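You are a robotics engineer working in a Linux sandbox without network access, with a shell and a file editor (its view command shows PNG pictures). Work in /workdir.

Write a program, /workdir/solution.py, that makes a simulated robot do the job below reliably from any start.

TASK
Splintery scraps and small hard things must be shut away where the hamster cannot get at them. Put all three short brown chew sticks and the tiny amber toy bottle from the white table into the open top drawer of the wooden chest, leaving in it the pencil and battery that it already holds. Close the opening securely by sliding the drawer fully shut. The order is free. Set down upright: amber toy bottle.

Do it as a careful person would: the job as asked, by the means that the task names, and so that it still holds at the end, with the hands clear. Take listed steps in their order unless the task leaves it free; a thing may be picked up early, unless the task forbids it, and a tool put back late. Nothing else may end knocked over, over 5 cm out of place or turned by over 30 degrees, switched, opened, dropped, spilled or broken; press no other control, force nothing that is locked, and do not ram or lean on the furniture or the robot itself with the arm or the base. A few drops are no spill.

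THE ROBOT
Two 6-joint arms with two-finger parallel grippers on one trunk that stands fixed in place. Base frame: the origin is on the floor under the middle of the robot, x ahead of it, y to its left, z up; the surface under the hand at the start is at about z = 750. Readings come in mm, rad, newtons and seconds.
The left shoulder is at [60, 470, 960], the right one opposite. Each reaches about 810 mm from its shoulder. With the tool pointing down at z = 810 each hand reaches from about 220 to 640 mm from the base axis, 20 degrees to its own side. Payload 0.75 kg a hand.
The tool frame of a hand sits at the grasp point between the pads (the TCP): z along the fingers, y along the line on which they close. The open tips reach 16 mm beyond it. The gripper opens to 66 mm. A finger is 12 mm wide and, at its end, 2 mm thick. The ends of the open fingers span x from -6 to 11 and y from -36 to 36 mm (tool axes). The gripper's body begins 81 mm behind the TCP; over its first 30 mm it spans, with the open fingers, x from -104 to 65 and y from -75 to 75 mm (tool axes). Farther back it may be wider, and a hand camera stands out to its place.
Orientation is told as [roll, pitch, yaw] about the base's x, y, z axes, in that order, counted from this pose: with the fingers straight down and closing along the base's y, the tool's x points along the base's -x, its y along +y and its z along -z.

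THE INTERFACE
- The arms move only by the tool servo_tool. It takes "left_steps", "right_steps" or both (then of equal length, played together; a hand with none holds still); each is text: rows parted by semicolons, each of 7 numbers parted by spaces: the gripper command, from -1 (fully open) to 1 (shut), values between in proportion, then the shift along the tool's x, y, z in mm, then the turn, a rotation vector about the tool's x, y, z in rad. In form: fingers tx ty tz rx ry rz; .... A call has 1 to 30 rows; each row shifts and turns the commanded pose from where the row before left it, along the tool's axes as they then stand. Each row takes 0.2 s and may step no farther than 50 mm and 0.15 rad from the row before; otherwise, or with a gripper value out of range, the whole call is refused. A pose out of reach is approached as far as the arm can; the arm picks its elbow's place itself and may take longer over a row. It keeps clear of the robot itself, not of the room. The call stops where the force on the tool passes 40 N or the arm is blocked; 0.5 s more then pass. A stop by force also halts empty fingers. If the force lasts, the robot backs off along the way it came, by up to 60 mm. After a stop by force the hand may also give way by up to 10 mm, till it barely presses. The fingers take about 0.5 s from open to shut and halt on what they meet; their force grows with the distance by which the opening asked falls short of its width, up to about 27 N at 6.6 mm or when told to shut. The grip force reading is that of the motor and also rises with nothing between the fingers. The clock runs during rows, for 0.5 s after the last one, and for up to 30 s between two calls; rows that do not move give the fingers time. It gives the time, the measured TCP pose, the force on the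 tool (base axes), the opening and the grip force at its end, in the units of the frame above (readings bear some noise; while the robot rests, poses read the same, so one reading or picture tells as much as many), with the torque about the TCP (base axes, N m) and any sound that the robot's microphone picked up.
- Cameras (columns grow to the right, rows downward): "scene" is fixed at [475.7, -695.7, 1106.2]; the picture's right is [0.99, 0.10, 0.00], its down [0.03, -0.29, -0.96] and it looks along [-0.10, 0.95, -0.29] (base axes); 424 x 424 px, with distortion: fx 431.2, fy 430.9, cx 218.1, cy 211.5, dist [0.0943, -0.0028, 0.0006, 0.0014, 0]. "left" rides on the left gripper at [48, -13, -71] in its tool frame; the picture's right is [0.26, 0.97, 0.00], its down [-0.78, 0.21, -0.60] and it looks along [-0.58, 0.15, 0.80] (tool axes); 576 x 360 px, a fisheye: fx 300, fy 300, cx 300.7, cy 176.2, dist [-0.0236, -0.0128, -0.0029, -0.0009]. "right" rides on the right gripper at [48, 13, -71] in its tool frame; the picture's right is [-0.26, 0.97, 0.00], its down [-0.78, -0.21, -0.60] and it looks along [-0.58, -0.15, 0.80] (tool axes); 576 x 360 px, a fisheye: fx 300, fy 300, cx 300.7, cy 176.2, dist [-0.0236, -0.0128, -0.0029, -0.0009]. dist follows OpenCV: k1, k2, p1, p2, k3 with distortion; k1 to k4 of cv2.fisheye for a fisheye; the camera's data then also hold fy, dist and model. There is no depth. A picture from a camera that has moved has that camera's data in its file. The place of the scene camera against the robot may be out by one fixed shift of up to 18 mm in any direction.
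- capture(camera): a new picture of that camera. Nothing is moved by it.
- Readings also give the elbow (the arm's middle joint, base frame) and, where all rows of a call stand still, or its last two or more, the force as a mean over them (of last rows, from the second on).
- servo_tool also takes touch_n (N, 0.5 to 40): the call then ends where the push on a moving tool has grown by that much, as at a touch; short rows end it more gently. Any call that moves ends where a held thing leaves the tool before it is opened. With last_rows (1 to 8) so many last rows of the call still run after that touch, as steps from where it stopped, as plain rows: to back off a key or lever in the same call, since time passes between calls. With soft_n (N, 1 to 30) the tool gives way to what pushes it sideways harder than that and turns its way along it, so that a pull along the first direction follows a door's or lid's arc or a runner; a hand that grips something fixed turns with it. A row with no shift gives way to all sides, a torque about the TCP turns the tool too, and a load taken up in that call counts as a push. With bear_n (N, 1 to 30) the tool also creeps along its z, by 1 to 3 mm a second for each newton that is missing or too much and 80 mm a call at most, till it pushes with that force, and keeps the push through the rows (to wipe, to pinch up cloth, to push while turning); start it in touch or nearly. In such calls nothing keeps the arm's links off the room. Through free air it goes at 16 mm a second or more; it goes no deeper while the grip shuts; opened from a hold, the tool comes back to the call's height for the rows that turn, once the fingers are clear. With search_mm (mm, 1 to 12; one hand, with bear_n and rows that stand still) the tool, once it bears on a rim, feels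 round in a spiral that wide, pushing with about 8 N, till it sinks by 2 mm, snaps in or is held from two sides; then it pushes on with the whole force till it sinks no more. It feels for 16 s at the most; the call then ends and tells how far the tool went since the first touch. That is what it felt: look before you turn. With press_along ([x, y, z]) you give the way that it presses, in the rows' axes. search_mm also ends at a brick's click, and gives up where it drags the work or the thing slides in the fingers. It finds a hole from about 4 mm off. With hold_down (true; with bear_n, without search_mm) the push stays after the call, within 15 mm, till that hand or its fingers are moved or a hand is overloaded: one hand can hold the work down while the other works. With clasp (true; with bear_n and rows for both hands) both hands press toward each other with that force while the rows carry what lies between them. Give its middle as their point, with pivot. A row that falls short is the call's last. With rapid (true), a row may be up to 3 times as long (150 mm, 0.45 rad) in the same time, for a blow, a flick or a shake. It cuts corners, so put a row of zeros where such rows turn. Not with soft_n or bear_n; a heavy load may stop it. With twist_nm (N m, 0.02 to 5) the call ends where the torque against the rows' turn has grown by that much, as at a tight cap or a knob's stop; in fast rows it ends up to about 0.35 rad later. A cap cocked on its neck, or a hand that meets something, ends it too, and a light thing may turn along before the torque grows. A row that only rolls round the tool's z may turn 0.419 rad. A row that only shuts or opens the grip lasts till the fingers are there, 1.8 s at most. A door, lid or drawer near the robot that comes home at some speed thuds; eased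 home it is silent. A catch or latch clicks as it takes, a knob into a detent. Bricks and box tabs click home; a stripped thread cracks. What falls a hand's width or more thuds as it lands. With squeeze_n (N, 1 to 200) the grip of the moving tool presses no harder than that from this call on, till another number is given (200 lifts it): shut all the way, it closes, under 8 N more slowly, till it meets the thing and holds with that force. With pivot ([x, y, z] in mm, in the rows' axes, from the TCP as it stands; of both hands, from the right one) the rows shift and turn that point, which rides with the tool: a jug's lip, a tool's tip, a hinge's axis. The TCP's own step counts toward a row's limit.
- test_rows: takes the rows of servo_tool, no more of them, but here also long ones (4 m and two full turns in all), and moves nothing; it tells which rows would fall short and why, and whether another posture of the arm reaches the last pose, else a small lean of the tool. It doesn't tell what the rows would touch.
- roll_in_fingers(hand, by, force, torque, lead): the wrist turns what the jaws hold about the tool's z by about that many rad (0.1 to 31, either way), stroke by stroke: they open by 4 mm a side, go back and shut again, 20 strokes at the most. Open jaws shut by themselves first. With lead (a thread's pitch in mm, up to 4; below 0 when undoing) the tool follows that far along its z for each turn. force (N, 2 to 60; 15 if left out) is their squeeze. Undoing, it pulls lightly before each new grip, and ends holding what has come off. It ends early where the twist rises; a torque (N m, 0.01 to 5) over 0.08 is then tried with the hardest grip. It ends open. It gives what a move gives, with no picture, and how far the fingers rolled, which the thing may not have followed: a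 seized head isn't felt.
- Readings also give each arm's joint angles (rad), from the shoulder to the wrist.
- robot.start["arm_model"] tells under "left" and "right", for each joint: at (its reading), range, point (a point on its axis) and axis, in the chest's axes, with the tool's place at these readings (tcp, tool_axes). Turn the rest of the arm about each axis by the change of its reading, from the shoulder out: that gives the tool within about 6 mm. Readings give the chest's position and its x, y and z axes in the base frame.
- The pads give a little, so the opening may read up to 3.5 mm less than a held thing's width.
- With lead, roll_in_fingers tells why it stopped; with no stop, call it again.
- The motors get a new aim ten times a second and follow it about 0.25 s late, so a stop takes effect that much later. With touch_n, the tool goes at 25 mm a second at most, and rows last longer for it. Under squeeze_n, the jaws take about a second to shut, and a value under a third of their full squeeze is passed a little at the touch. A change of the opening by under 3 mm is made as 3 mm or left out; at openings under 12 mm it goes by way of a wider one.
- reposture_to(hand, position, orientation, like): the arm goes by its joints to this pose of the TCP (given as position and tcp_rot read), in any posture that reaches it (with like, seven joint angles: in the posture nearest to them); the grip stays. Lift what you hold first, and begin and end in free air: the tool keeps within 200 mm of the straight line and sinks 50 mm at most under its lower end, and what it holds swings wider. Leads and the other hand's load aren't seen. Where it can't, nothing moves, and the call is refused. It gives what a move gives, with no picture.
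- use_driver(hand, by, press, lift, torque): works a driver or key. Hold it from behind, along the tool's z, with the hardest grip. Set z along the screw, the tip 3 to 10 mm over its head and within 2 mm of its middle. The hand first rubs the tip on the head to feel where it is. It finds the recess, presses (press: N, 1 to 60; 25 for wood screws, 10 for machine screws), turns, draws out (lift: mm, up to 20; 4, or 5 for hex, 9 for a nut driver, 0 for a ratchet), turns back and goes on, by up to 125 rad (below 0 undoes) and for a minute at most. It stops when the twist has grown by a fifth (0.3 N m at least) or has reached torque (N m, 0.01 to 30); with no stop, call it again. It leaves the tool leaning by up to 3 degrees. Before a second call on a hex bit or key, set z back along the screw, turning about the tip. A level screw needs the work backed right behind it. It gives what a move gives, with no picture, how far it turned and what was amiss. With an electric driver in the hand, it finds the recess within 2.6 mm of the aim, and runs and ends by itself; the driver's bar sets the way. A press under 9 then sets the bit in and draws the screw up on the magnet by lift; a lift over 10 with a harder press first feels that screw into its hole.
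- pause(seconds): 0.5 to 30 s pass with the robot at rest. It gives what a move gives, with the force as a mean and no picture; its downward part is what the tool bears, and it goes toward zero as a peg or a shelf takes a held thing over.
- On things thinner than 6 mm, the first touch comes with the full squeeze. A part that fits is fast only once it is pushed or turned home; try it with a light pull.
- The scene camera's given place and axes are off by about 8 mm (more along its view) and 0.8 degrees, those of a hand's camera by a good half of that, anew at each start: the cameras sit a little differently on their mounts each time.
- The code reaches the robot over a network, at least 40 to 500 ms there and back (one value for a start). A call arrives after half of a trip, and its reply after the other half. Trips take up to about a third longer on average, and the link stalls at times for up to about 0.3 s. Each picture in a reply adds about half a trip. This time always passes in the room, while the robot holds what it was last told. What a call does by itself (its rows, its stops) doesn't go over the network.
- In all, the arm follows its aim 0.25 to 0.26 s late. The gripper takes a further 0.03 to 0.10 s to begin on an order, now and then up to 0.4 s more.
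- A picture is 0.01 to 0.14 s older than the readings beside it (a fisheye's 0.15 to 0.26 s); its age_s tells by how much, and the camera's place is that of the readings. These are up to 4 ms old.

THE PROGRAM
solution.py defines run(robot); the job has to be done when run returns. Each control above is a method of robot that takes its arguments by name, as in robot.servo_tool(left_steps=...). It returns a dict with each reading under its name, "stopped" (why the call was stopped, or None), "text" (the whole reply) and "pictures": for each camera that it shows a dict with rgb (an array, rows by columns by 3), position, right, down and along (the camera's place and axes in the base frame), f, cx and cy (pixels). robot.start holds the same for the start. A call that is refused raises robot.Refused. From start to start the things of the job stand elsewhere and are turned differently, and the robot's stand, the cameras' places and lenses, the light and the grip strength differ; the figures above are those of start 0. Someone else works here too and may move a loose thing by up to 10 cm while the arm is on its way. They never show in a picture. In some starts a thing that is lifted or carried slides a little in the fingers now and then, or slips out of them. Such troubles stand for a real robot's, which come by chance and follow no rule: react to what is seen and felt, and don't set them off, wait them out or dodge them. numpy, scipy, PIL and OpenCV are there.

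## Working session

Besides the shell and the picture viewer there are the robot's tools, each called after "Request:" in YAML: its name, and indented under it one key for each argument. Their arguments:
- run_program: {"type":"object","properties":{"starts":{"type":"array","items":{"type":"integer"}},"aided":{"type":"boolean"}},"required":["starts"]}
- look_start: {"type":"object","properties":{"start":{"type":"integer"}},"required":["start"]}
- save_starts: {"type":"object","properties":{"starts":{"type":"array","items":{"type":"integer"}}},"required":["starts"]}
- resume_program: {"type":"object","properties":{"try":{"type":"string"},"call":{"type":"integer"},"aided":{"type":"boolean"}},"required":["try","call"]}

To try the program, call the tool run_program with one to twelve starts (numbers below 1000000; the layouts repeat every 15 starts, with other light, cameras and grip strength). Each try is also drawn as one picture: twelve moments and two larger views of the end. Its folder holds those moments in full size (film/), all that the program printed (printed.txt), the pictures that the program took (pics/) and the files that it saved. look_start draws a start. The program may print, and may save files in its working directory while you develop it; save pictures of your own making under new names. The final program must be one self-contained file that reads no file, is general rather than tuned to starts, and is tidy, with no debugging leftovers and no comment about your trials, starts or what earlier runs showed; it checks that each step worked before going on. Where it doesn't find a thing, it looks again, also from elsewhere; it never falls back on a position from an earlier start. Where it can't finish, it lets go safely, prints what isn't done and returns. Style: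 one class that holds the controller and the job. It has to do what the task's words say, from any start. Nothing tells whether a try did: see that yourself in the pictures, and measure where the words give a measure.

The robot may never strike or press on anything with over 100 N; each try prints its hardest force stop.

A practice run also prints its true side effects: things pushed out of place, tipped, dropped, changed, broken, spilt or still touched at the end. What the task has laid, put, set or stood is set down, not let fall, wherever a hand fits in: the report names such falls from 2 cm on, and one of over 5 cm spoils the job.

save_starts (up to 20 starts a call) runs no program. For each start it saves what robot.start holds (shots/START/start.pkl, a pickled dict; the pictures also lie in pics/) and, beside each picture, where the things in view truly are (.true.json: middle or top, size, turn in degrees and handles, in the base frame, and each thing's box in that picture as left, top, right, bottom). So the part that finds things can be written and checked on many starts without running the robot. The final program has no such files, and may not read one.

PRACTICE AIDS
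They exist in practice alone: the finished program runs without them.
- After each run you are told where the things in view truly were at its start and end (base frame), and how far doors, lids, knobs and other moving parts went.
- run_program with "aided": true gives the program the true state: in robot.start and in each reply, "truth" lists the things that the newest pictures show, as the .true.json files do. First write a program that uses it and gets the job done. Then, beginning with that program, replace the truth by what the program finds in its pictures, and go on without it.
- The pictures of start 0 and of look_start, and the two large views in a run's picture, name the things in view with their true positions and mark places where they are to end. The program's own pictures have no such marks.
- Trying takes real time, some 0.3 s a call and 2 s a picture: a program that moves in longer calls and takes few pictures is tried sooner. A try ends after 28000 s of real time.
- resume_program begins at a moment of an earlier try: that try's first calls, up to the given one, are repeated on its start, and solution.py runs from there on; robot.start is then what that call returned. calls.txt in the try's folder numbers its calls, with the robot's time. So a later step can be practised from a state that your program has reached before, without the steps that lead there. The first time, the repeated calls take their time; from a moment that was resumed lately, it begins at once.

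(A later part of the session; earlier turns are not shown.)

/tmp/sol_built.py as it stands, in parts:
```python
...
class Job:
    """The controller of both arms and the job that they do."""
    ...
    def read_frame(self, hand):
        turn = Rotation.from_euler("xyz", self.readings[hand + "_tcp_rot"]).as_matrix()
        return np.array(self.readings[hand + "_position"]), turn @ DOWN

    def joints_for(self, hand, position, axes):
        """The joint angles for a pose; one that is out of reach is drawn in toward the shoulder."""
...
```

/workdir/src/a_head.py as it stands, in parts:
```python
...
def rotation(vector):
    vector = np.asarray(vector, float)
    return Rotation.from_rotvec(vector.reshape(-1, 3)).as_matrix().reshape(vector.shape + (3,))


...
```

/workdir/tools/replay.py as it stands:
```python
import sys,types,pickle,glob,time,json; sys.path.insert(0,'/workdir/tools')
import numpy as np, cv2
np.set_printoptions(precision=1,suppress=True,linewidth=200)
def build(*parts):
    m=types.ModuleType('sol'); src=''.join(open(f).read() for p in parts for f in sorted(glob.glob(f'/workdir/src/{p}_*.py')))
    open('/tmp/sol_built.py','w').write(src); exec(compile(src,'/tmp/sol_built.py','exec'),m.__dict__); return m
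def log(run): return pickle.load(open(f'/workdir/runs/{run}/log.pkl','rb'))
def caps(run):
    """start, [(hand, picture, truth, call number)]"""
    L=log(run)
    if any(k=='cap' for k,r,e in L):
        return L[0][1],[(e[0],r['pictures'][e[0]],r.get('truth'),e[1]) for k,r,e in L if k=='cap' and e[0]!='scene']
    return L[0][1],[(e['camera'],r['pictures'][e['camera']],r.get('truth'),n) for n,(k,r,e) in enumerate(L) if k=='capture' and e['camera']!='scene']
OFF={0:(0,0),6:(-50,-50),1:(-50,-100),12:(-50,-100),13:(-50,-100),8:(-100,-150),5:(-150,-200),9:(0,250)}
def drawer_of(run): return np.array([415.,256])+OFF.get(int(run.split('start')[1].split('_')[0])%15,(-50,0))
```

Request:
run_program:
  starts: [2,5,8,9,7,3]
  aided: true

```text
start 2: the program ran to its end; ended at 658 s after 409 calls; force stops 0; side effects: none; picture: runs/013_start2/film.png
truly, at the start (base frame, mm): chew stick middle [334.0, -120.0, 755.0], turned -123.0 degrees; top right craft chest drawer inside top [573.0, 256.0, 790.0], turned -90.0 degrees; chew stick middle [507.0, -82.0, 755.0], turned 130.0 degrees; chew stick middle [624.0, -64.0, 755.0], turned 129.0 degrees; amber toy bottle middle [378.0, -111.0, 766.0], turned -147.0 degrees; top right craft chest drawer middle [519.0, 256.0, 805.0], slid to 340.0 (shut 0.0, open 343.0); pencil middle [544.0, 259.0, 794.0], turned -73.0 degrees; aa battery middle [645.0, 244.0, 797.0], turned -70.0 degrees; feed bowl middle [560.0, -260.0, 767.0], turned -90.0 degrees; teaspoon middle [580.0, -170.0, 757.0], turned 5.0 degrees
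truly, at the end (base frame, mm): chew stick middle [822.0, 195.0, 796.0], turned -1.0 degrees; chew stick middle [921.0, 329.0, 796.0], turned -121.0 degrees; chew stick middle [823.0, 338.0, 796.0], turned 59.0 degrees; amber toy bottle middle [821.0, 276.0, 807.0], turned 9.0 degrees; top right craft chest drawer middle [859.0, 256.0, 805.0], slid to 0.0 (shut 0.0, open 343.0); pumpkin seed middle [520.0, -438.0, 763.0], turned -54.0 degrees; carrot cube middle [527.0, -482.0, 767.0], turned 73.0 degrees; food pellet middle [525.0, -530.0, 768.0], turned -87.0 degrees; apple piece middle [523.0, -403.0, 767.0], turned 72.0 degrees; apple piece middle [558.0, -462.0, 767.0], turned -84.0 degrees; food pellet middle [566.0, -507.0, 768.0], turned -34.0 degrees; broccoli floret middle [558.0, -539.0, 768.0], turned -59.0 degrees; wooden board middle [565.0, -470.0, 756.0], turned -88.0 degrees; bamboo feeding tongs middle [571.0, -340.0, 754.0], turned -90.0 degrees; carrot mini sushi middle [535.0, -654.0, 765.0], turned -56.0 degrees; food pellet middle [604.0, -477.0, 768.0], turned 71.0 degrees
truly, parts that move: top right craft chest drawer slides from 0 (shut) to 343 (open) mm: 340 at the start, -0 to 340 on the way, 0 at the end; tongs arm turns from 0 (shut) to 8 (open) degrees: -0 at the start, -0 to -0 on the way, -0 at the end; kitchen scale tare button slides from 0 (shut) to 2 (open) mm: -0 at the start, -0 to -0 on the way, -0 at the end; second right craft chest drawer slides from 0 (shut) to 343 (open) mm: 0 at the start, 0 to 0 on the way, 0 at the end; top left craft chest drawer slides from 0 (shut) to 343 (open) mm: 0 at the start, 0 to 0 on the way, 0 at the end; third right craft chest drawer slides from 0 (shut) to 343 (open) mm: 0 at the start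, 0 to 0 on the way, 0 at the end; second left craft chest drawer slides from 0 (shut) to 343 (open) mm: 0 at the start, 0 to 0 on the way, 0 at the end
Done: everything is in the drawer, and it is shut.

start 5: the program ran to its end; ended at 491 s after 277 calls; force stops 1, the hardest at 52 N; side effects: none; picture: runs/013_start5/film.png
truly, at the start (base frame, mm): chew stick middle [266.0, -300.0, 755.0], turned 78.0 degrees; top right craft chest drawer inside top [473.0, 56.0, 790.0], turned -90.0 degrees; chew stick middle [377.0, -275.0, 755.0], turned -121.0 degrees; chew stick middle [595.0, -282.0, 755.0], turned 175.0 degrees; amber toy bottle middle [336.0, -389.0, 766.0], turned 80.0 degrees; top right craft chest drawer middle [419.0, 56.0, 805.0], slid to 340.0 (shut 0.0, open 343.0); pencil middle [444.0, 59.0, 794.0], turned -73.0 degrees; aa battery middle [545.0, 44.0, 797.0], turned -70.0 degrees; feed bowl middle [460.0, -460.0, 767.0], turned -90.0 degrees; teaspoon middle [480.0, -370.0, 757.0], turned 5.0 degrees; bamboo feeding tongs middle [471.0, -540.0, 754.0], turned -90.0 degrees; tongs arm middle [472.0, -529.0, 754.0], turned to -0.0 degrees (shut 0.0, open 8.0); kitchen scale tare button middle [574.0, -455.0, 769.0], slid to -0.0 (shut 0.0, open 2.0); apple piece middle [423.0, -603.0, 767.0], turned 72.0 degrees; pumpkin seed middle [421.0, -638.0, 763.0], turned -54.0 degrees; kitchen scale middle [660.0, -400.0, 759.0], turned -90.0 degrees
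truly, at the end (base frame, mm): chew stick middle [715.0, 59.0, 796.0], turned 103.0 degrees; chew stick middle [756.0, 36.0, 796.0], turned -76.0 degrees; chew stick middle [832.0, 74.0, 796.0], turned -121.0 degrees; amber toy bottle middle [734.0, -22.0, 807.0], turned 139.0 degrees; top right craft chest drawer middle [759.0, 56.0, 805.0], slid to -0.0 (shut 0.0, open 343.0); feed bowl middle [460.0, -460.0, 767.0], turned -90.0 degrees; apple piece middle [423.0, -603.0, 767.0], turned 72.0 degrees; bamboo feeding tongs middle [471.0, -540.0, 754.0], turned -90.0 degrees; tongs arm middle [472.0, -529.0, 754.0], turned to -0.0 degrees (shut 0.0, open 8.0); pumpkin seed middle [473.0, -610.0, 763.0], turned -7.0 degrees; teaspoon middle [480.0, -370.0, 757.0], turned 5.0 degrees; apple piece middle [458.0, -662.0, 767.0], turned -84.0 degrees; carrot cube middle [506.0, -636.0, 768.0], turned -55.0 degrees; wooden board middle [465.0, -670.0, 756.0], turned -88.0 degrees; kitchen scale tare button middle [574.0, -455.0, 769.0], slid to -0.0 (shut 0.0, open 2.0); food pellet middle [504.0, -676.0, 768.0], turned 71.0 degrees
truly, parts that move: top right craft chest drawer slides from 0 (shut) to 343 (open) mm: 340 at the start, -0 to 340 on the way, -0 at the end; tongs arm turns from 0 (shut) to 8 (open) degrees: -0 at the start, -0 to -0 on the way, -0 at the end; kitchen scale tare button slides from 0 (shut) to 2 (open) mm: -0 at the start, -0 to -0 on the way, -0 at the end; second right craft chest drawer slides from 0 (shut) to 343 (open) mm: 0 at the start, 0 to 0 on the way, 0 at the end; third right craft chest drawer slides from 0 (shut) to 343 (open) mm: 0 at the start, 0 to 0 on the way, 0 at the end; desk lamp switch slides from 0 (shut) to 2 (open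) mm: -0 at the start, -0 to -0 on the way, -0 at the end; top left craft chest drawer slides from 0 (shut) to 343 (open) mm: 0 at the start, 0 to 0 on the way, 0 at the end; second left craft chest drawer slides from 0 (shut) to 343 (open) mm: 0 at the start, 0 to 0 on the way, 0 at the end
Done: everything is in the drawer, and it is shut.

start 8: the program ran to its end; ended at 479 s after 354 calls; force stops 0; side effects: none; picture: runs/013_start8/film.png
truly, at the start (base frame, mm): chew stick middle [446.0, -236.0, 755.0], turned -91.0 degrees; top right craft chest drawer inside top [523.0, 106.0, 790.0], turned -90.0 degrees; chew stick middle [342.0, -301.0, 755.0], turned -58.0 degrees; chew stick middle [621.0, -196.0, 755.0], turned -44.0 degrees; amber toy bottle middle [439.0, -309.0, 766.0], turned 80.0 degrees; top right craft chest drawer middle [469.0, 106.0, 805.0], slid to 340.0 (shut 0.0, open 343.0); pencil middle [494.0, 109.0, 794.0], turned -73.0 degrees; feed bowl middle [510.0, -410.0, 767.0], turned -90.0 degrees; aa battery middle [595.0, 94.0, 797.0], turned -70.0 degrees; teaspoon middle [530.0, -320.0, 757.0], turned 5.0 degrees; bamboo feeding tongs middle [521.0, -490.0, 754.0], turned -90.0 degrees; tongs arm middle [522.0, -479.0, 754.0], turned to -0.0 degrees (shut 0.0, open 8.0); kitchen scale tare button middle [624.0, -405.0, 769.0], slid to -0.0 (shut 0.0, open 2.0); pumpkin seed middle [470.0, -588.0, 763.0], turned -54.0 degrees; carrot cube middle [477.0, -632.0, 767.0], turned 73.0 degrees; wooden board middle [515.0, -620.0, 756.0], turned -88.0 degrees
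truly, at the end (base frame, mm): chew stick middle [456.0, 69.0, 796.0], turned -104.0 degrees; top right craft chest drawer inside top [525.0, 106.0, 790.0], turned -90.0 degrees; chew stick middle [429.0, 125.0, 796.0], turned 78.0 degrees; chew stick middle [239.0, -218.0, 755.0], turned 91.0 degrees; amber toy bottle middle [418.0, 9.0, 807.0], turned 91.0 degrees; top right craft chest drawer middle [471.0, 106.0, 805.0], slid to 337.8 (shut 0.0, open 343.0); apple piece middle [473.0, -553.0, 767.0], turned 72.0 degrees; pumpkin seed middle [470.0, -588.0, 763.0], turned -54.0 degrees; bamboo feeding tongs middle [521.0, -490.0, 754.0], turned -90.0 degrees; feed bowl middle [510.0, -410.0, 767.0], turned -90.0 degrees; tongs arm middle [522.0, -479.0, 754.0], turned to -0.0 degrees (shut 0.0, open 8.0); carrot cube middle [477.0, -632.0, 767.0], turned 73.0 degrees; apple piece middle [508.0, -612.0, 767.0], turned -84.0 degrees; wooden board middle [515.0, -620.0, 756.0], turned -88.0 degrees; carrot cube middle [556.0, -586.0, 768.0], turned -55.0 degrees; food pellet middle [516.0, -657.0, 768.0], turned -34.0 degrees
truly, parts that move: top right craft chest drawer slides from 0 (shut) to 343 (open) mm: 340 at the start, 337.8 to 340 on the way, 337.8 at the end; tongs arm turns from 0 (shut) to 8 (open) degrees: -0 at the start, -0 to -0 on the way, -0 at the end; kitchen scale tare button slides from 0 (shut) to 2 (open) mm: -0 at the start, -0 to -0 on the way, -0 at the end; second right craft chest drawer slides from 0 (shut) to 343 (open) mm: 0 at the start, 0 to 0 on the way, 0 at the end; third right craft chest drawer slides from 0 (shut) to 343 (open) mm: 0 at the start, 0 to 0 on the way, 0 at the end
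Setback: the fingers came down on something beside the stick
Setback: the fingers came down on something beside the stick
Setback: the fingers came down on something beside the stick
Setback: the fingers came down on something beside the stick
Setback: the fingers came down on something beside the stick
Setback: the fingers came down on something beside the stick
Setback: the left hand did not get where it was sent
Setback: the fingers came down on something beside the stick
Setback: the left hand did not get where it was sent
Setback: the fingers came down on something beside the stick
Stopped: the left hand did not get where it was sent
Not done: a stick is not in the drawer as it should be; the drawer is not shut

start 9: the program ran to its end; ended at 353 s after 251 calls; force stops 2, the hardest at 49 N; side effects: none; picture: runs/013_start9/film.png
truly, at the start (base frame, mm): chew stick middle [306.0, 131.0, 755.0], turned 8.0 degrees; top right craft chest drawer inside top [623.0, 506.0, 790.0], turned -90.0 degrees; chew stick middle [479.0, 114.0, 755.0], turned 3.0 degrees; chew stick middle [536.0, 162.0, 755.0], turned -21.0 degrees; amber toy bottle middle [442.0, 35.0, 766.0], turned -116.0 degrees; top right craft chest drawer middle [569.0, 506.0, 805.0], slid to 340.0 (shut 0.0, open 343.0); feed bowl middle [610.0, -10.0, 767.0], turned -90.0 degrees; apple piece middle [573.0, -153.0, 767.0], turned 72.0 degrees; bamboo feeding tongs middle [621.0, -90.0, 754.0], turned -90.0 degrees; pencil middle [594.0, 509.0, 794.0], turned -73.0 degrees; tongs arm middle [622.0, -79.0, 754.0], turned to -0.0 degrees (shut 0.0, open 8.0); teaspoon middle [630.0, 80.0, 757.0], turned 5.0 degrees; carrot cube middle [577.0, -232.0, 767.0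], turned 73.0 degrees; apple piece middle [608.0, -212.0, 767.0], turned -84.0 degrees; wooden board middle [615.0, -220.0, 756.0], turned -88.0 degrees
truly, at the end (base frame, mm): chew stick middle [875.0, 442.0, 796.0], turned 1.0 degrees; chew stick middle [856.0, 581.0, 796.0], turned -28.0 degrees; chew stick middle [974.0, 578.0, 796.0], turned 60.0 degrees; amber toy bottle middle [876.0, 523.0, 807.0], turned -67.0 degrees; top right craft chest drawer middle [909.0, 506.0, 805.0], slid to -0.0 (shut 0.0, open 343.0); mini sushi roll middle [582.0, -468.0, 765.0], turned -69.0 degrees; egg mini sushi middle [582.0, -436.0, 765.0], turned -105.0 degrees; carrot cube middle [584.0, -503.0, 765.0], turned -93.0 degrees; carrot mini sushi middle [585.0, -404.0, 765.0], turned -56.0 degrees; mini sushi roll middle [612.0, -481.0, 765.0], turned -114.0 degrees; egg mini sushi middle [613.0, -449.0, 765.0], turned -96.0 degrees; carrot mini sushi middle [610.0, -417.0, 765.0], turned -101.0 degrees; carrot cube middle [612.0, -510.0, 765.0], turned -109.0 degrees; food tray middle [612.0, -458.0, 761.0], turned -90.0 degrees; cucumber slice middle [637.0, -470.0, 762.0], turned -111.0 degrees; broccoli floret middle [642.0, -440.0, 766.0], turned -89.0 degrees
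truly, parts that move: top right craft chest drawer slides from 0 (shut) to 343 (open) mm: 340 at the start, -0 to 340.1 on the way, -0 at the end; tongs arm turns from 0 (shut) to 8 (open) degrees: -0 at the start, -0 to -0 on the way, -0 at the end; kitchen scale tare button slides from 0 (shut) to 2 (open) mm: -0 at the start, -0 to -0 on the way, -0 at the end; second right craft chest drawer slides from 0 (shut) to 343 (open) mm: 0 at the start, 0 to 0 on the way, 0 at the end; top left craft chest drawer slides from 0 (shut) to 343 (open) mm: 0 at the start, 0 to 0 on the way, 0 at the end; third right craft chest drawer slides from 0 (shut) to 343 (open) mm: 0 at the start, 0 to 0 on the way, 0 at the end; desk lamp switch slides from 0 (shut) to 2 (open) mm: -0 at the start, -0 to -0 on the way, -0 at the end
Done: everything is in the drawer, and it is shut.

start 7: the program ran to its end; ended at 610 s after 374 calls; force stops 2, the hardest at 42 N; side effects: none; picture: runs/013_start7/film.png
truly, at the start (base frame, mm): chew stick middle [444.0, -116.0, 755.0], turned -168.0 degrees; top right craft chest drawer inside top [573.0, 256.0, 790.0], turned -90.0 degrees; chew stick middle [600.0, -68.0, 755.0], turned -44.0 degrees; chew stick middle [492.0, -70.0, 755.0], turned -170.0 degrees; amber toy bottle middle [321.0, -55.0, 766.0], turned 84.0 degrees; top right craft chest drawer middle [519.0, 256.0, 805.0], slid to 340.0 (shut 0.0, open 343.0); pencil middle [544.0, 259.0, 794.0], turned -73.0 degrees; feed bowl middle [560.0, -260.0, 767.0], turned -90.0 degrees; teaspoon middle [580.0, -170.0, 757.0], turned 5.0 degrees; aa battery middle [645.0, 244.0, 797.0], turned -70.0 degrees; bamboo feeding tongs middle [571.0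, -340.0, 754.0], turned -90.0 degrees; tongs arm middle [572.0, -329.0, 754.0], turned to -0.0 degrees (shut 0.0, open 8.0); apple piece middle [523.0, -403.0, 767.0], turned 72.0 degrees; kitchen scale tare button middle [674.0, -255.0, 769.0], slid to -0.0 (shut 0.0, open 2.0); pumpkin seed middle [573.0, -411.0, 763.0], turned -7.0 degrees
truly, at the end (base frame, mm): chew stick middle [845.0, 251.0, 796.0], turned -45.0 degrees; chew stick middle [942.0, 230.0, 796.0], turned 106.0 degrees; chew stick middle [923.0, 334.0, 796.0], turned 104.0 degrees; amber toy bottle middle [839.0, 192.0, 807.0], turned 16.0 degrees; top right craft chest drawer middle [859.0, 256.0, 805.0], slid to 0.0 (shut 0.0, open 343.0); carrot cube middle [527.0, -482.0, 767.0], turned 73.0 degrees; food pellet middle [525.0, -530.0, 768.0], turned -87.0 degrees; apple piece middle [523.0, -403.0, 767.0], turned 72.0 degrees; apple piece middle [558.0, -462.0, 767.0], turned -84.0 degrees; food pellet middle [566.0, -507.0, 768.0], turned -34.0 degrees; broccoli floret middle [558.0, -539.0, 768.0], turned -59.0 degrees; wooden board middle [565.0, -470.0, 756.0], turned -88.0 degrees; carrot mini sushi middle [535.0, -654.0, 765.0], turned -56.0 degrees; bamboo feeding tongs middle [571.0, -340.0, 754.0], turned -90.0 degrees; food pellet middle [604.0, -477.0, 768.0], turned 71.0 degrees; carrot cube middle [606.0, -436.0, 768.0], turned -55.0 degrees
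truly, parts that move: top right craft chest drawer slides from 0 (shut) to 343 (open) mm: 340 at the start, -0 to 340 on the way, 0 at the end; tongs arm turns from 0 (shut) to 8 (open) degrees: -0 at the start, -0 to -0 on the way, -0 at the end; kitchen scale tare button slides from 0 (shut) to 2 (open) mm: -0 at the start, -0 to -0 on the way, -0 at the end; second right craft chest drawer slides from 0 (shut) to 343 (open) mm: 0 at the start, 0 to 0 on the way, 0 at the end; top left craft chest drawer slides from 0 (shut) to 343 (open) mm: 0 at the start, 0 to 0 on the way, 0 at the end; third right craft chest drawer slides from 0 (shut) to 343 (open) mm: 0 at the start, 0 to 0 on the way, 0 at the end; second left craft chest drawer slides from 0 (shut) to 343 (open) mm: 0 at the start, 0 to 0 on the way, 0 at the end
Done: everything is in the drawer, and it is shut.

start 3: the program ran to its end; ended at 638 s after 381 calls; force stops 0; side effects: none; picture: runs/013_start3/film.png
truly, at the start (base frame, mm): chew stick middle [300.0, -10.0, 755.0], turned -179.0 degrees; top right craft chest drawer inside top [573.0, 256.0, 790.0], turned -90.0 degrees; chew stick middle [401.0, -133.0, 755.0], turned -146.0 degrees; chew stick middle [577.0, -93.0, 755.0], turned -134.0 degrees; amber toy bottle middle [478.0, -9.0, 766.0], turned -114.0 degrees; top right craft chest drawer middle [519.0, 256.0, 805.0], slid to 340.0 (shut 0.0, open 343.0); pencil middle [544.0, 259.0, 794.0], turned -73.0 degrees; aa battery middle [645.0, 244.0, 797.0], turned -70.0 degrees; feed bowl middle [560.0, -260.0, 767.0], turned -90.0 degrees; teaspoon middle [580.0, -170.0, 757.0], turned 5.0 degrees
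truly, at the end (base frame, mm): chew stick middle [822.0, 258.0, 796.0], turned 150.0 degrees; chew stick middle [802.0, 340.0, 796.0], turned -45.0 degrees; amber toy bottle middle [819.0, 158.0, 807.0], turned 156.0 degrees; top right craft chest drawer middle [859.0, 256.0, 805.0], slid to -0.0 (shut 0.0, open 343.0); pumpkin seed middle [520.0, -438.0, 763.0], turned -54.0 degrees; carrot cube middle [527.0, -482.0, 767.0], turned 73.0 degrees; food pellet middle [525.0, -530.0, 768.0], turned -87.0 degrees; apple piece middle [523.0, -403.0, 767.0], turned 72.0 degrees; apple piece middle [558.0, -462.0, 767.0], turned -84.0 degrees; food pellet middle [566.0, -507.0, 768.0], turned -34.0 degrees; broccoli floret middle [558.0, -539.0, 768.0], turned -59.0 degrees; wooden board middle [565.0, -470.0, 756.0], turned -88.0 degrees; pumpkin seed middle [573.0, -411.0, 763.0], turned -7.0 degrees; bamboo feeding tongs middle [571.0, -340.0, 754.0], turned -90.0 degrees; carrot mini sushi middle [535.0, -654.0, 765.0], turned -56.0 degrees; food pellet middle [604.0, -477.0, 768.0], turned 71.0 degrees
truly, parts that move: top right craft chest drawer slides from 0 (shut) to 343 (open) mm: 340 at the start, -0 to 340 on the way, -0 at the end; tongs arm turns from 0 (shut) to 8 (open) degrees: -0 at the start, -0 to -0 on the way, -0 at the end; kitchen scale tare button slides from 0 (shut) to 2 (open) mm: -0 at the start, -0 to -0 on the way, -0 at the end; second right craft chest drawer slides from 0 (shut) to 343 (open) mm: 0 at the start, 0 to 0 on the way, 0 at the end; third right craft chest drawer slides from 0 (shut) to 343 (open) mm: 0 at the start, 0 to 0 on the way, 0 at the end; desk lamp switch slides from 0 (shut) to 2 (open) mm: -0 at the start,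 -0 to -0 on the way, -0 at the end; top left craft chest drawer slides from 0 (shut) to 343 (open) mm: 0 at the start, 0 to 0 on the way, 0 at the end; second left craft chest drawer slides from 0 (shut) to 343 (open) mm: 0 at the start, 0 to 0 on the way, 0 at the end
Setback: the fingers missed the stick
Done: everything is in the drawer, and it is shut.
```

```bash
cd /workdir; grep -v '^   \.' runs/013_start8/say.txt | cut -c1-160 | sed -n '16,200p' | grep -v ' look ' | head -60; echo; grep -A4 'SETBACK the left hand did' runs/013_start8/say.txt | head -0;  grep -B4 'SETBACK the left hand did' runs/013_start8/say.txt | cut -c1-150
```

```text
drawer [318. 102.] -0.5 347.0 0.54 0.61
errors [-0.2  0.3 -0.4 -0.8 -0.4 -0.1] [-1.3  0.3 -0.1  0.7  1.6  0.9] [True, True]
plan bottle table [ 439.4 -317. ] right>drawer pitch 5 skew 40 roll 0 cost 3.0 [420.   0.] 90.0
plan bottle table [ 439.1 -316.7] right>drawer pitch 5 skew 59 roll 0 cost 3.1 [420.   0.] 90.0
#69 t104 touch right 1.7 err [ 0.1 -0.7  1.8] F [-1.8, 0.2, 10.3]
#70 t106 fingers right 0 11.4 14.9
#87 t123 touch right -0.1 err [ 2.2  1.6 -0.1] F [4.9, 6.3, 9.7]
plan stick table [ 447.4 -243.2] right>drawer pitch 25 skew 0 roll 0 cost 6.9 [460.  60.] 60.0
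plan stick table [ 447.3 -243.2] right>drawer pitch 25 skew 0 roll 0 cost 6.7 [460.  60.] 75.0
#111 t153 touch right 0.6 err [ 0.2 -0.7  0.6] F [-7.8, -3.4, 8.8]
#112 t155 fingers right 0 10.1 16.3
#130 t172 touch right -1.0 err [ 0.5  0.9 -1. ] F [-13.0, -16.7, 4.5]
plan stick table [ 341.1 -306.9] right>drawer pitch 35 skew 0 roll 0 cost 11.5 [440. 120.] -105.0
plan stick table [ 340.4 -306. ] right>drawer pitch 35 skew 0 roll 0 cost 10.6 [440. 120.] -105.0
#153 t202 touch right 1.5 err [ 1.7 -0.3  1.6] F [-4.9, -2.6, 11.8]
#154 t205 fingers right 0 10.1 14.4
#164 t219 touch right 13.3 err [-1.8 -1.1 12.8] F [-13.6, -20.3, 2.1]
plan stick table [ 624.8 -206. ] right>table pitch 10 skew -7 roll 10 cost 24.2 [ 240. -220.] -90.0
plan stick table [ 622.1 -206.4] right>table pitch 10 skew 7 roll 10 cost 22.5 [ 240. -220.] -90.0
#186 t248 touch right 2.5 err [-0.5 -1.1  2.4] F [15.3, 8.6, 4.5]
#187 t250 fingers right 20 20.2 0.1
#191 t253 fingers right 0 10.1 13.6
#207 t271 touch right 3.4 err [-1.2 -1.5  2.9] F [0.9, 1.1, -3.7]
plan stick table [ 240.5 -221.5] left>drawer pitch 45 skew 0 roll 0 cost 12.9 [560. 160.] 15.0
plan stick table [ 240.  -220.2] left>drawer pitch 45 skew 0 roll -5 cost 10.5 [560. 160.] 15.0
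#228 t303 touch left 18.8 err [-0.2  0.7 18.8] F [-5.9, 19.4, 4.8]
SETBACK the fingers came down on something beside the stick
plan stick table [ 240.  -220.2] left>drawer pitch 45 skew 0 roll -5 cost 10.5 [560. 160.] 15.0
plan stick table [ 239.9 -220.3] left>drawer pitch 45 skew 0 roll -5 cost 10.5 [560. 160.] 15.0
#244 t324 touch left 20.6 err [ 2.3 -0.6 20.3] F [-3.9, 13.2, 4.2]
SETBACK the fingers came down on something beside the stick
plan stick table [ 239.9 -220.3] left>drawer pitch 45 skew 0 roll -5 cost 10.5 [560. 160.] 15.0
plan stick table [ 239.8 -220.4] left>drawer pitch 45 skew 0 roll -5 cost 10.6 [560. 160.] 15.0
#260 t345 touch left 19.6 err [-1.8  0.1 19.4] F [-1.8, 6.3, 3.0]
SETBACK the fingers came down on something beside the stick
plan stick table [ 239.8 -220.4] left>drawer pitch 45 skew 0 roll -5 cost 10.6 [560. 160.] 15.0
plan stick table [ 239.8 -220.4] left>drawer pitch 45 skew 0 roll -5 cost 10.6 [560. 160.] 15.0
#277 t367 touch left 19.0 err [ 0.1  3.1 18.3] F [-7.4, 19.6, 3.9]
SETBACK the fingers came down on something beside the stick
plan stick table [ 239.8 -220.4] left>drawer pitch 45 skew 0 roll -5 cost 10.6 [560. 160.] 15.0
plan stick table [ 239.8 -220.4] left>drawer pitch 45 skew 0 roll -5 cost 10.6 [560. 160.] 15.0
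#294 t389 touch left 20.4 err [-3.7  5.4 21. ] F [-9.0, 23.7, 4.3]
SETBACK the fingers came down on something beside the stick
plan stick table [ 239.8 -220.4] left>drawer pitch 45 skew 0 roll -5 cost 10.6 [560. 160.] 15.0
plan stick table [ 239.8 -220.5] left>drawer pitch 45 skew 0 roll -5 cost 10.6 [560. 160.] 15.0
#311 t412 touch left 18.7 err [-1.9 12.2 19.7] F [-8.4, 20.1, 4.4]
SETBACK the fingers came down on something beside the stick
plan stick table [ 239.8 -220.5] left>drawer pitch 45 skew 0 roll -5 cost 10.6 [560. 160.] 15.0
SETBACK the left hand did not get where it was sent
plan stick table [ 239.8 -220.5] left>drawer pitch 45 skew 0 roll -5 cost 10.6 [560. 160.] 15.0
plan stick table [ 239.8 -220.6] left>drawer pitch 45 skew 0 roll -5 cost 10.6 [560. 160.] 15.0
#330 t440 touch left 18.5 err [-6.9 18.8 18.3] F [2.3, -7.5, -1.2]
SETBACK the fingers came down on something beside the stick
plan stick table [ 239.8 -220.6] left>drawer pitch 45 skew 0 roll -5 cost 10.6 [560. 160.] 15.0
SETBACK the left hand did not get where it was sent
plan stick table [ 239.8 -220.6] left>drawer pitch 45 skew 0 roll -5 cost 10.6 [560. 160.] 15.0
plan stick table [ 239.8 -220.6] left>drawer pitch 45 skew 0 roll -5 cost 10.6 [560. 160.] 15.0
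#349 t468 touch left 20.8 err [-13.6  26.3  20.7] F [2.4, -6.1, -1.4]
SETBACK the fingers came down on something beside the stick
SETBACK the left hand did not get where it was sent

   . #313 t415 l [ 239. -205.  849.] err [  2.8 -26.3  22.8] [-1.6  0.5 -1.7] F [-10.3, 29.9, 2.1]
plan stick table [ 239.8 -220.5] left>drawer pitch 45 skew 0 roll -5 cost 10.6 [560. 160.] 15.0
   . #314 t418 l [ 242. -231.  902.] err [-2.2 -5.5  0.8] [-0.6  0.7 -0.8] F [-10.4, 25.5, 0.5]
   . #315 t419 l [235. -99. 916.] err [-27.2 -22.7  -9.5] [ 1.4  8.8 -8.4] F [10.4, -30.1, -0.2]
SETBACK the left hand did not get where it was sent
--
   . #332 t442 l [ 233. -198.  848.] err [  0.9 -21.    3.1] [ 0.9 -0.2 -2.7] F [-4.5, 13.1, -3.1]
plan stick table [ 239.8 -220.6] left>drawer pitch 45 skew 0 roll -5 cost 10.6 [560. 160.] 15.0
   . #333 t445 l [ 234. -219.  911.] err [ -4.  -16.2  21.4] [-2.9  0.2 -2.6] F [-5.6, 11.7, 0.9]
   . #334 t447 l [235. -99. 916.] err [-42.8 -17.8  -7.1] [ 1.7 10.8 -9.3] F [10.0, -30.0, -1.1]
SETBACK the left hand did not get where it was sent
--
SETBACK the fingers came down on something beside the stick
   . #351 t471 l [ 227. -191.  850.] err [  8.1  -6.7 -13.4] [ 3.7 -0.9 -0.6] F [-0.4, 1.9, -9.0]
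   . #352 t472 l [ 235. -197.  907.] err [  7.7 -11.8   9.2] [-0.3 -0.2 -0.6] F [-0.5, 0.8, -8.1]
   . #353 t478 l [ 300.  470. 1030.] err [20.2 23.5 81.2] [-17.    7.2  -4.9] F [13.1, 3.1, 5.3]
SETBACK the left hand did not get where it was sent
   . #354 t479 l [ 300.  470. 1030.] err [-22.7 -24.6  40.9] [-2.4 -4.8 -8.3] F [9.5, 0.5, 6.8]
SETBACK the left hand did not get where it was sent
```

```bash
cd /workdir; grep -v '^   \.' runs/013_start3/say.txt | cut -c1-170 | sed -n '16,200p' | grep -v 'touch\|fingers .* 0 1'
```

```text
#44 t75 look right [ 346. -116. 1006.] st4[-8.6  7.6] st4[-6.5 10.9] st1[ 73.4 -48. ] / 5
#47 t80 look right [ 370. -187.  959.] st5[-6.6 10.6] ft1[ 124.9 -351. ] / 6
#50 t85 look right [ 400. -252.  996.] st5[-8.3  6.6] st6[-6.5  9.7] bt1[-9.3  8. ] / 6
#54 t95 look left [ 409.   95. 1000.] st1[-1.7  1.9] st6[-1.8  1.3] bt2[-0.7  0.8] / 7
#57 t100 look left [359.  44. 958.] st7[0.7 0.1] bt3[-0.   1.3] / 7
#60 t105 look left [293.   4. 991.] st7[-0.8 -0. ] st8[ 1.3 -1.2] bt4[1.  0.5] / 7
drawer [364. 258.] -0.5 343.0 0.51 0.46
errors [ 0.8  0.3 -0.  -2.4  0.1 -0.8] [-1.   0.9  0.7  1.7  0.4  2. ] [True, False]
plan bottle table [479.   -8.5] left>drawer pitch 20 skew -20 roll 0 cost 4.3 [480. 160.] 75.0
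#64 t116 look left [383.  27. 909.] st8[-0.9 -0.6] st9[ 1.  -1.8] bt5[ 0.9 -0. ] / 7
plan bottle table [478.9  -9. ] left>drawer pitch 25 skew -20 roll 0 cost 3.7 [480. 160.] 75.0
#99 t164 look left [483. 229. 956.] / 7
#104 t171 look left [442. 234. 981.] bd2[2.  1.3] / 7
plan stick table [299.6  -8. ] left>drawer pitch 0 skew 0 roll 0 cost 1.0 [480. 260.] 150.0
#109 t182 look left [231. -23. 906.] st2[-2.1 -0.3] / 7
plan stick table [297.9 -10.3] left>drawer pitch 0 skew 0 roll 0 cost 1.0 [480. 260.] 150.0
#125 t208 fingers left 0 26.8 15.0
SETBACK the fingers missed the stick
plan stick table [297.9 -10.3] left>drawer pitch 0 skew 0 roll 0 cost 1.0 [480. 260.] 150.0
#132 t218 look left [230. -27. 914.] st3[-2.2 -0.3] / 7
plan stick table [297.8 -10.3] left>drawer pitch 0 skew 0 roll 0 cost 1.0 [480. 260.] 150.0
#167 t266 look left [427. 272. 950.] / 7
#171 t271 look left [400. 241. 979.] sd2[-3.1  0.5] / 7
plan stick table [ 398.9 -134.1] right>table pitch 10 skew 7 roll 0 cost 6.0 [380. -40.] 0.0
#175 t282 look right [ 335. -157.  906.] st9[-2.2 -1.2] ft1[  84.5 -265.5] / 8
plan stick table [ 398.8 -134.2] right>table pitch 5 skew 0 roll 10 cost 12.6 [420. -40.] 0.0
#186 t298 fingers right 20 19.7 0.5
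#210 t328 look right [353. -40. 911.] st2[-2.6 -0.2] st10[-1.4 -1.2] / 8
plan stick table [418.4 -39.2] left>drawer pitch -20 skew 7 roll 4 cost 4.6 [460. 340.] 135.0
#215 t344 look left [474.  -5. 927.] / 8
#220 t352 look left [372.  22. 950.] st3[-0.7 -0.7] st11[-0.8 -1.3] / 8
plan stick table [420.3 -39.7] left>drawer pitch -20 skew 0 roll 5 cost 4.1 [460. 340.] 135.0
#253 t401 look left [392. 415. 980.] sd2[-1.7 -1.5] sd3[-2.1 -1.4] bd3[-1.5 -0.2] / 8
plan stick table [576.4 -95.4] right>table pitch 25 skew 0 roll 0 cost 8.9 [300. -80.] 75.0
#257 t413 look right [ 485. -142.  907.] st12[-1.1 -3. ] / 8
plan stick table [575.9 -96. ] right>table pitch 20 skew -7 roll 0 cost 8.8 [280. -80.] 75.0
#292 t466 look right [ 246. -120.  910.] st2[-1.6 -1.1] / 8
plan stick table [282.4 -79.1] left>drawer pitch 15 skew 0 roll 0 cost 3.7 [600. 300.] 165.0
#297 t481 look left [290.   8. 908.] st3[-1.3 -1. ] / 8
plan stick table [282.7 -79. ] left>drawer pitch 15 skew 0 roll 0 cost 3.7 [600. 300.] 165.0
#332 t529 look left [531. 302. 957.] sd2[-2.8 -3.3] / 8
#335 t533 look left [ 382.  321. 1035.] sd3[-2.  -2.2] sd4[-2.6 -2.1] sd3[-2.7 -3. ] / 8
#338 t538 look left [ 383.  235. 1042.] sd4[-1.9 -2.2] sd5[-2.2 -1.8] bd4[-2.1 -1.2] / 8
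#340 t545 fingers left 0 0.0 15.4
#344 t562 stroke [60.2  0. ] False left 289.6 [285.5] F [-15.2, -3.0, 8.0]
#348 t576 stroke [61.9  0. ] False left 234.9 [228.6] F [-27.4, 4.2, 8.4]
#351 t584 stroke [64.3  0. ] False left 177.5 [171.4] F [-24.9, 5.5, 8.2]
#354 t592 stroke [45.2  0. ] False left 135.6 [129.6] F [-18.0, 2.3, 8.5]
#357 t600 stroke [46.8  0. ] False left 91.8 [85.7] F [-18.9, 3.5, 8.0]
#360 t608 stroke [49.8  0. ] False left 43.9 [37.9] F [-19.2, 2.0, 7.8]
#369 t622 stroke [57.9 30. ] True left 5.0 [-0.0] F [-27.0, 4.2, 19.3]
#378 t631 stroke [19. 30.] True left 5.0 [-0.0] F [-28.7, 4.8, 17.8]
#381 t638 end ft[ 508.2 -373.3] st[ 654.  -155.2] ft[ 603.6 -370.9] bd[476.9 156.8] sd[479.8 256.2] ft[ 562.8 -109. ] sd[460.1 337.8] sd[603.4 298.1]
```

```bash
cd /workdir; cat > tools/t11.py <<'E'
# joint readings and tracked deflection per call
from replay import *
from scipy.spatial.transform import Rotation
S=build('a','b','c','d'); run=sys.argv[1]; a,b=int(sys.argv[2]),int(sys.argv[3])
L=log(run); j=S.Job(types.SimpleNamespace(start=L[0][1])); cmd={h:j.arms[h].command for h in S.HANDS}
np.set_printoptions(precision=2)
for n,(k,r,e) in enumerate(L):
    if k!='servo_tool': continue
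    h='left' if 'left_steps' in e else 'right'; p,R=cmd[h]
    for row in e[h+'_steps'].split(';'):
        v=np.array(row.split(),float); p=p+R@v[1:4]; R=R@S.rotation(v[4:])
    j.readings=r; cmd[h]=j.read_frame(h) if r['stopped'] else (p,R)
    if a<=n<=b:
        q=j.joints_for(h,*j.read_frame(h)); keys=[x for x in r if x not in L[1][1]]
        print(n,h[0],np.round(r[h+'_position']),q,'defl',(1000*(j.joints_for(h,*cmd[h])-q)).round(),r[h+'_ft_force'],[(x,r[x]) for x in keys if 'allow' not in x])
E
cd tools; python3 t11.py 013_start8 222 246; python3 t11.py 013_start8 157 167;  python3 t11.py 013_start8 348 354
```

```text
222 l [ 246. -213.  900.] [-1.23  0.39  0.5  -0.41  0.79  0.5 ] defl [  3.   1.  17. -20. -18.  10.] [-3.6, 11.3, 3.3] []
223 l [ 243. -212.  820.] [-1.23  0.31  0.62 -0.53  0.61  0.65] defl [ -3.  -4.  19. -16. -10.  16.] [3.0, -4.6, 4.8] []
224 l [ 242. -211.  785.] [-1.23  0.25  0.61 -0.58  0.57  0.71] defl [ -3.  -9.  -4. -10. -11.   3.] [-7.8, 23.0, 6.9] []
225 l [ 242. -211.  780.] [-1.23  0.24  0.61 -0.58  0.56  0.72] defl [ -3. -26.  -9. -23. -20.  20.] [-9.2, 22.5, 7.9] [('left hand out of reach, approached as far as the arm can', "row 2 (row 2: the arm would meet the robot's body; short by 6.0 mm and 0.0 rad)")]
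226 l [ 242. -211.  780.] [-1.23  0.24  0.61 -0.59  0.56  0.72] defl [ -3. -32. -12. -23. -21.  21.] [-8.1, 21.5, 6.1] []
227 l [ 242. -211.  780.] [-1.23  0.24  0.61 -0.58  0.56  0.72] defl [ -3. -36. -12. -27. -25.  26.] [-8.2, 20.5, 6.2] []
228 l [ 242. -212.  780.] [-1.23  0.24  0.6  -0.58  0.56  0.72] defl [ -3. -28.  -9. -23. -20.  20.] [-5.9, 19.4, 4.8] []
229 l [ 242. -212.  780.] [-1.23  0.24  0.6  -0.58  0.56  0.72] defl [ -3. -28.  -9. -23. -20.  20.] [-5.7, 16.6, 2.9] [('left_mean force', [-7.18, 17.39, 3.57]), ('right_mean force', [5.3, 0.6, -1.99])]
230 l [ 240. -208.  824.] [-1.23  0.32  0.6  -0.49  0.67  0.61] defl [ -2.  23.  14. -31. -28.  26.] [0.0, 0.8, -8.5] []
231 l [ 239. -213.  900.] [-1.23  0.39  0.48 -0.42  0.83  0.5 ] defl [  0.  37.  42. -25. -47.  21.] [-0.8, 0.3, -6.5] []
232 l [236. -94. 912.] [-1.25  0.67  0.82 -0.07  1.15  0.73] defl [ -1.  25.  39.  -8. -35.  13.] [8.4, -24.3, -1.5] []
233 l [236. -92. 912.] [-1.25  0.67  0.82 -0.07  1.15  0.73] defl [ -1.  23.  35.  -7. -40.   6.] [3.2, -10.3, -4.8] [('left_mean force', [4.37, -13.13, -3.48]), ('right_mean force', [4.68, 0.41, -1.11])]
235 l [236. -92. 912.] [-1.25  0.67  0.83 -0.07  1.15  0.73] defl [ -1.  20.  32.  -7. -39.   6.] [8.3, -27.0, -0.2] [('left_mean force', [7.33, -20.96, -0.91]), ('right_mean force', [4.18, 0.6, -1.07])]
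236 l [ 247. -217.  910.] [-1.23  0.4   0.5  -0.4   0.77  0.47] defl [  5.  -6.  45. -38. -48.  34.] [-9.9, 28.0, 0.5] []
237 l [ 243. -208.  821.] [-1.23  0.33  0.65 -0.53  0.6   0.65] defl [  3. -27.  18. -32. -29.  34.] [0.1, 1.4, 4.5] []
238 l [ 244. -211.  786.] [-1.23  0.24  0.6  -0.55  0.58  0.68] defl [  2. -29.   7. -55. -37.  52.] [-9.1, 23.8, 6.0] []
239 l [ 244. -213.  782.] [-1.23  0.24  0.6  -0.57  0.56  0.71] defl [ -5. -36.   5. -58. -34.  54.] [-3.8, 9.7, 6.1] []
240 l [ 244. -213.  782.] [-1.23  0.24  0.6  -0.58  0.56  0.71] defl [ -8. -57.  -3. -65. -38.  61.] [-2.5, 8.1, 6.1] [('left hand out of reach, approached as far as the arm can', "row 1 (row 1: the arm would meet the robot's body; short by 11.0 mm and 0.0 rad)")]
241 l [ 244. -213.  782.] [-1.23  0.24  0.6  -0.58  0.56  0.71] defl [ -8. -80. -11. -79. -50.  78.] [-2.3, 8.0, 5.9] [('left hand out of reach, approached as far as the arm can', "row 1 (row 1: the arm would meet the robot's body; short by 5.0 mm and 0.0 rad)")]
242 l [ 244. -213.  782.] [-1.23  0.24  0.6  -0.58  0.56  0.71] defl [ -8. -85. -12. -83. -53.  81.] [-2.6, 8.1, 5.5] []
243 l [ 244. -213.  781.] [-1.23  0.23  0.6  -0.58  0.56  0.71] defl [ -8. -90. -14. -86. -55.  85.] [-2.8, 8.2, 5.4] []
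244 l [ 244. -213.  781.] [-1.23  0.23  0.59 -0.57  0.56  0.7 ] defl [ -7. -79.  -5. -90. -56.  89.] [-3.9, 13.2, 4.2] []
245 l [ 244. -213.  781.] [-1.23  0.23  0.59 -0.57  0.56  0.7 ] defl [ -7. -79.  -5. -90. -56.  89.] [-4.6, 11.8, 2.7] [('left_mean force', [-4.33, 11.99, 2.76]), ('right_mean force', [3.79, 0.0, -0.74])]
246 l [ 241. -216.  828.] [-1.23  0.29  0.54 -0.49  0.68  0.59] defl [ -5.  -7.  48. -80. -79.  90.] [-0.1, 0.5, -8.7] []
157 r [426. 129. 904.] [ 0.97  0.32  0.29  0.22  1.01 -0.45] defl [  2.  -6. -10.  15.  -6.  -5.] [-16.3, -24.2, 0.1] []
158 r [430. 128. 868.] [ 0.96  0.3   0.37  0.24  0.92 -0.48] defl [ -2. -13.  -5.  14.  -6.  -2.] [2.2, 4.2, 4.5] []
159 r [433. 128. 838.] [ 0.96  0.26  0.39  0.26  0.87 -0.5 ] defl [  2.  -2.  14.  11. -19.   1.] [1.7, 2.4, 5.3] []
160 r [429. 129. 826.] [ 0.97  0.26  0.43  0.26  0.82 -0.5 ] defl [ 4. 29.  1. 13. -4. -2.] [16.4, 22.3, -3.4] []
161 r [428. 127. 821.] [ 0.97  0.26  0.44  0.26  0.81 -0.5 ] defl [ 3.  0. -8. 16. -2. -4.] [7.5, 10.3, 2.9] []
162 r [428. 128. 820.] [ 0.97  0.26  0.44  0.26  0.81 -0.5 ] defl [ 3. -3. -7. 14. -4. -6.] [1.4, 0.9, 3.4] []
163 r [428. 128. 820.] [ 0.97  0.26  0.44  0.26  0.81 -0.51] defl [ 4. -7. -7. 12. -7. -3.] [-8.3, -12.0, 3.7] []
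164 r [428. 127. 820.] [ 0.97  0.26  0.44  0.26  0.81 -0.5 ] defl [  4.  -1. -11.  10.   1.  -1.] [-13.6, -20.3, 2.1] []
165 r [429. 127. 820.] [ 0.97  0.25  0.44  0.25  0.81 -0.5 ] defl [ 3. -0. -9. 15. -1. -4.] [-8.2, -11.8, 2.0] [('left_mean force', [0.22, 0.12, 0.11]), ('right_mean force', [-9.48, -14.36, 1.59])]
166 r [428. 127. 820.] [ 0.97  0.26  0.44  0.25  0.81 -0.5 ] defl [  3.  -1. -10.  15.  -0.  -4.] [-7.0, -11.0, 1.3] [('left_mean force', [0.54, -0.23, -0.42]), ('right_mean force', [-6.91, -11.26, 1.66])]
167 r [427. 129. 877.] [ 0.97  0.3   0.33  0.23  0.96 -0.45] defl [  1.  36. -12.   6.   4.   3.] [21.4, 28.8, -1.9] []
348 l [ 227. -187.  782.] [-1.23  0.37  0.91 -0.91  0.4   1.02] defl [  10. -687. -630.   91.  142.   48.] [8.0, -16.6, -1.8] [('left hand out of reach, approached as far as the arm can', "row 1 (row 1: the arm would meet the robot's body; short by 3.0 mm and 0.0 rad)")]
349 l [ 227. -187.  782.] [-1.23  0.37  0.92 -0.91  0.4   1.02] defl [  10. -680. -630.   96.  146.   39.] [2.4, -6.1, -1.4] []
350 l [ 227. -186.  782.] [-1.23  0.38  0.91 -0.9   0.41  1.01] defl [  10. -680. -629.   89.  144.   45.] [1.6, -3.3, -0.2] [('left_mean force', [1.13, -3.05, -0.57]), ('right_mean force', [0.09, -0.32, 0.16])]
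351 l [ 236. -193.  828.] [-1.23  0.41  0.78 -0.56  0.57  0.68] defl [   6. -576. -478.  -70.   65.  179.] [-0.4, 1.9, -9.0] []
352 l [ 245. -206.  907.] [-1.22  0.44  0.57 -0.43  0.78  0.52] defl [  -1. -485. -286. -111.  -39.  229.] [-0.5, 0.8, -8.1] []
353 l [ 318.  497. 1108.] [ 0.28  1.56  1.46 -0.24  1.9   0.3 ] defl [-270. -291.  139.  143. -463.  -75.] [13.1, 3.1, 5.3] []
354 l [ 276.  449. 1068.] [-0.07  1.89  1.84 -0.03  1.56  0.07] defl [-201. -424.  175.  185. -559. -144.] [9.5, 0.5, 6.8] []
```

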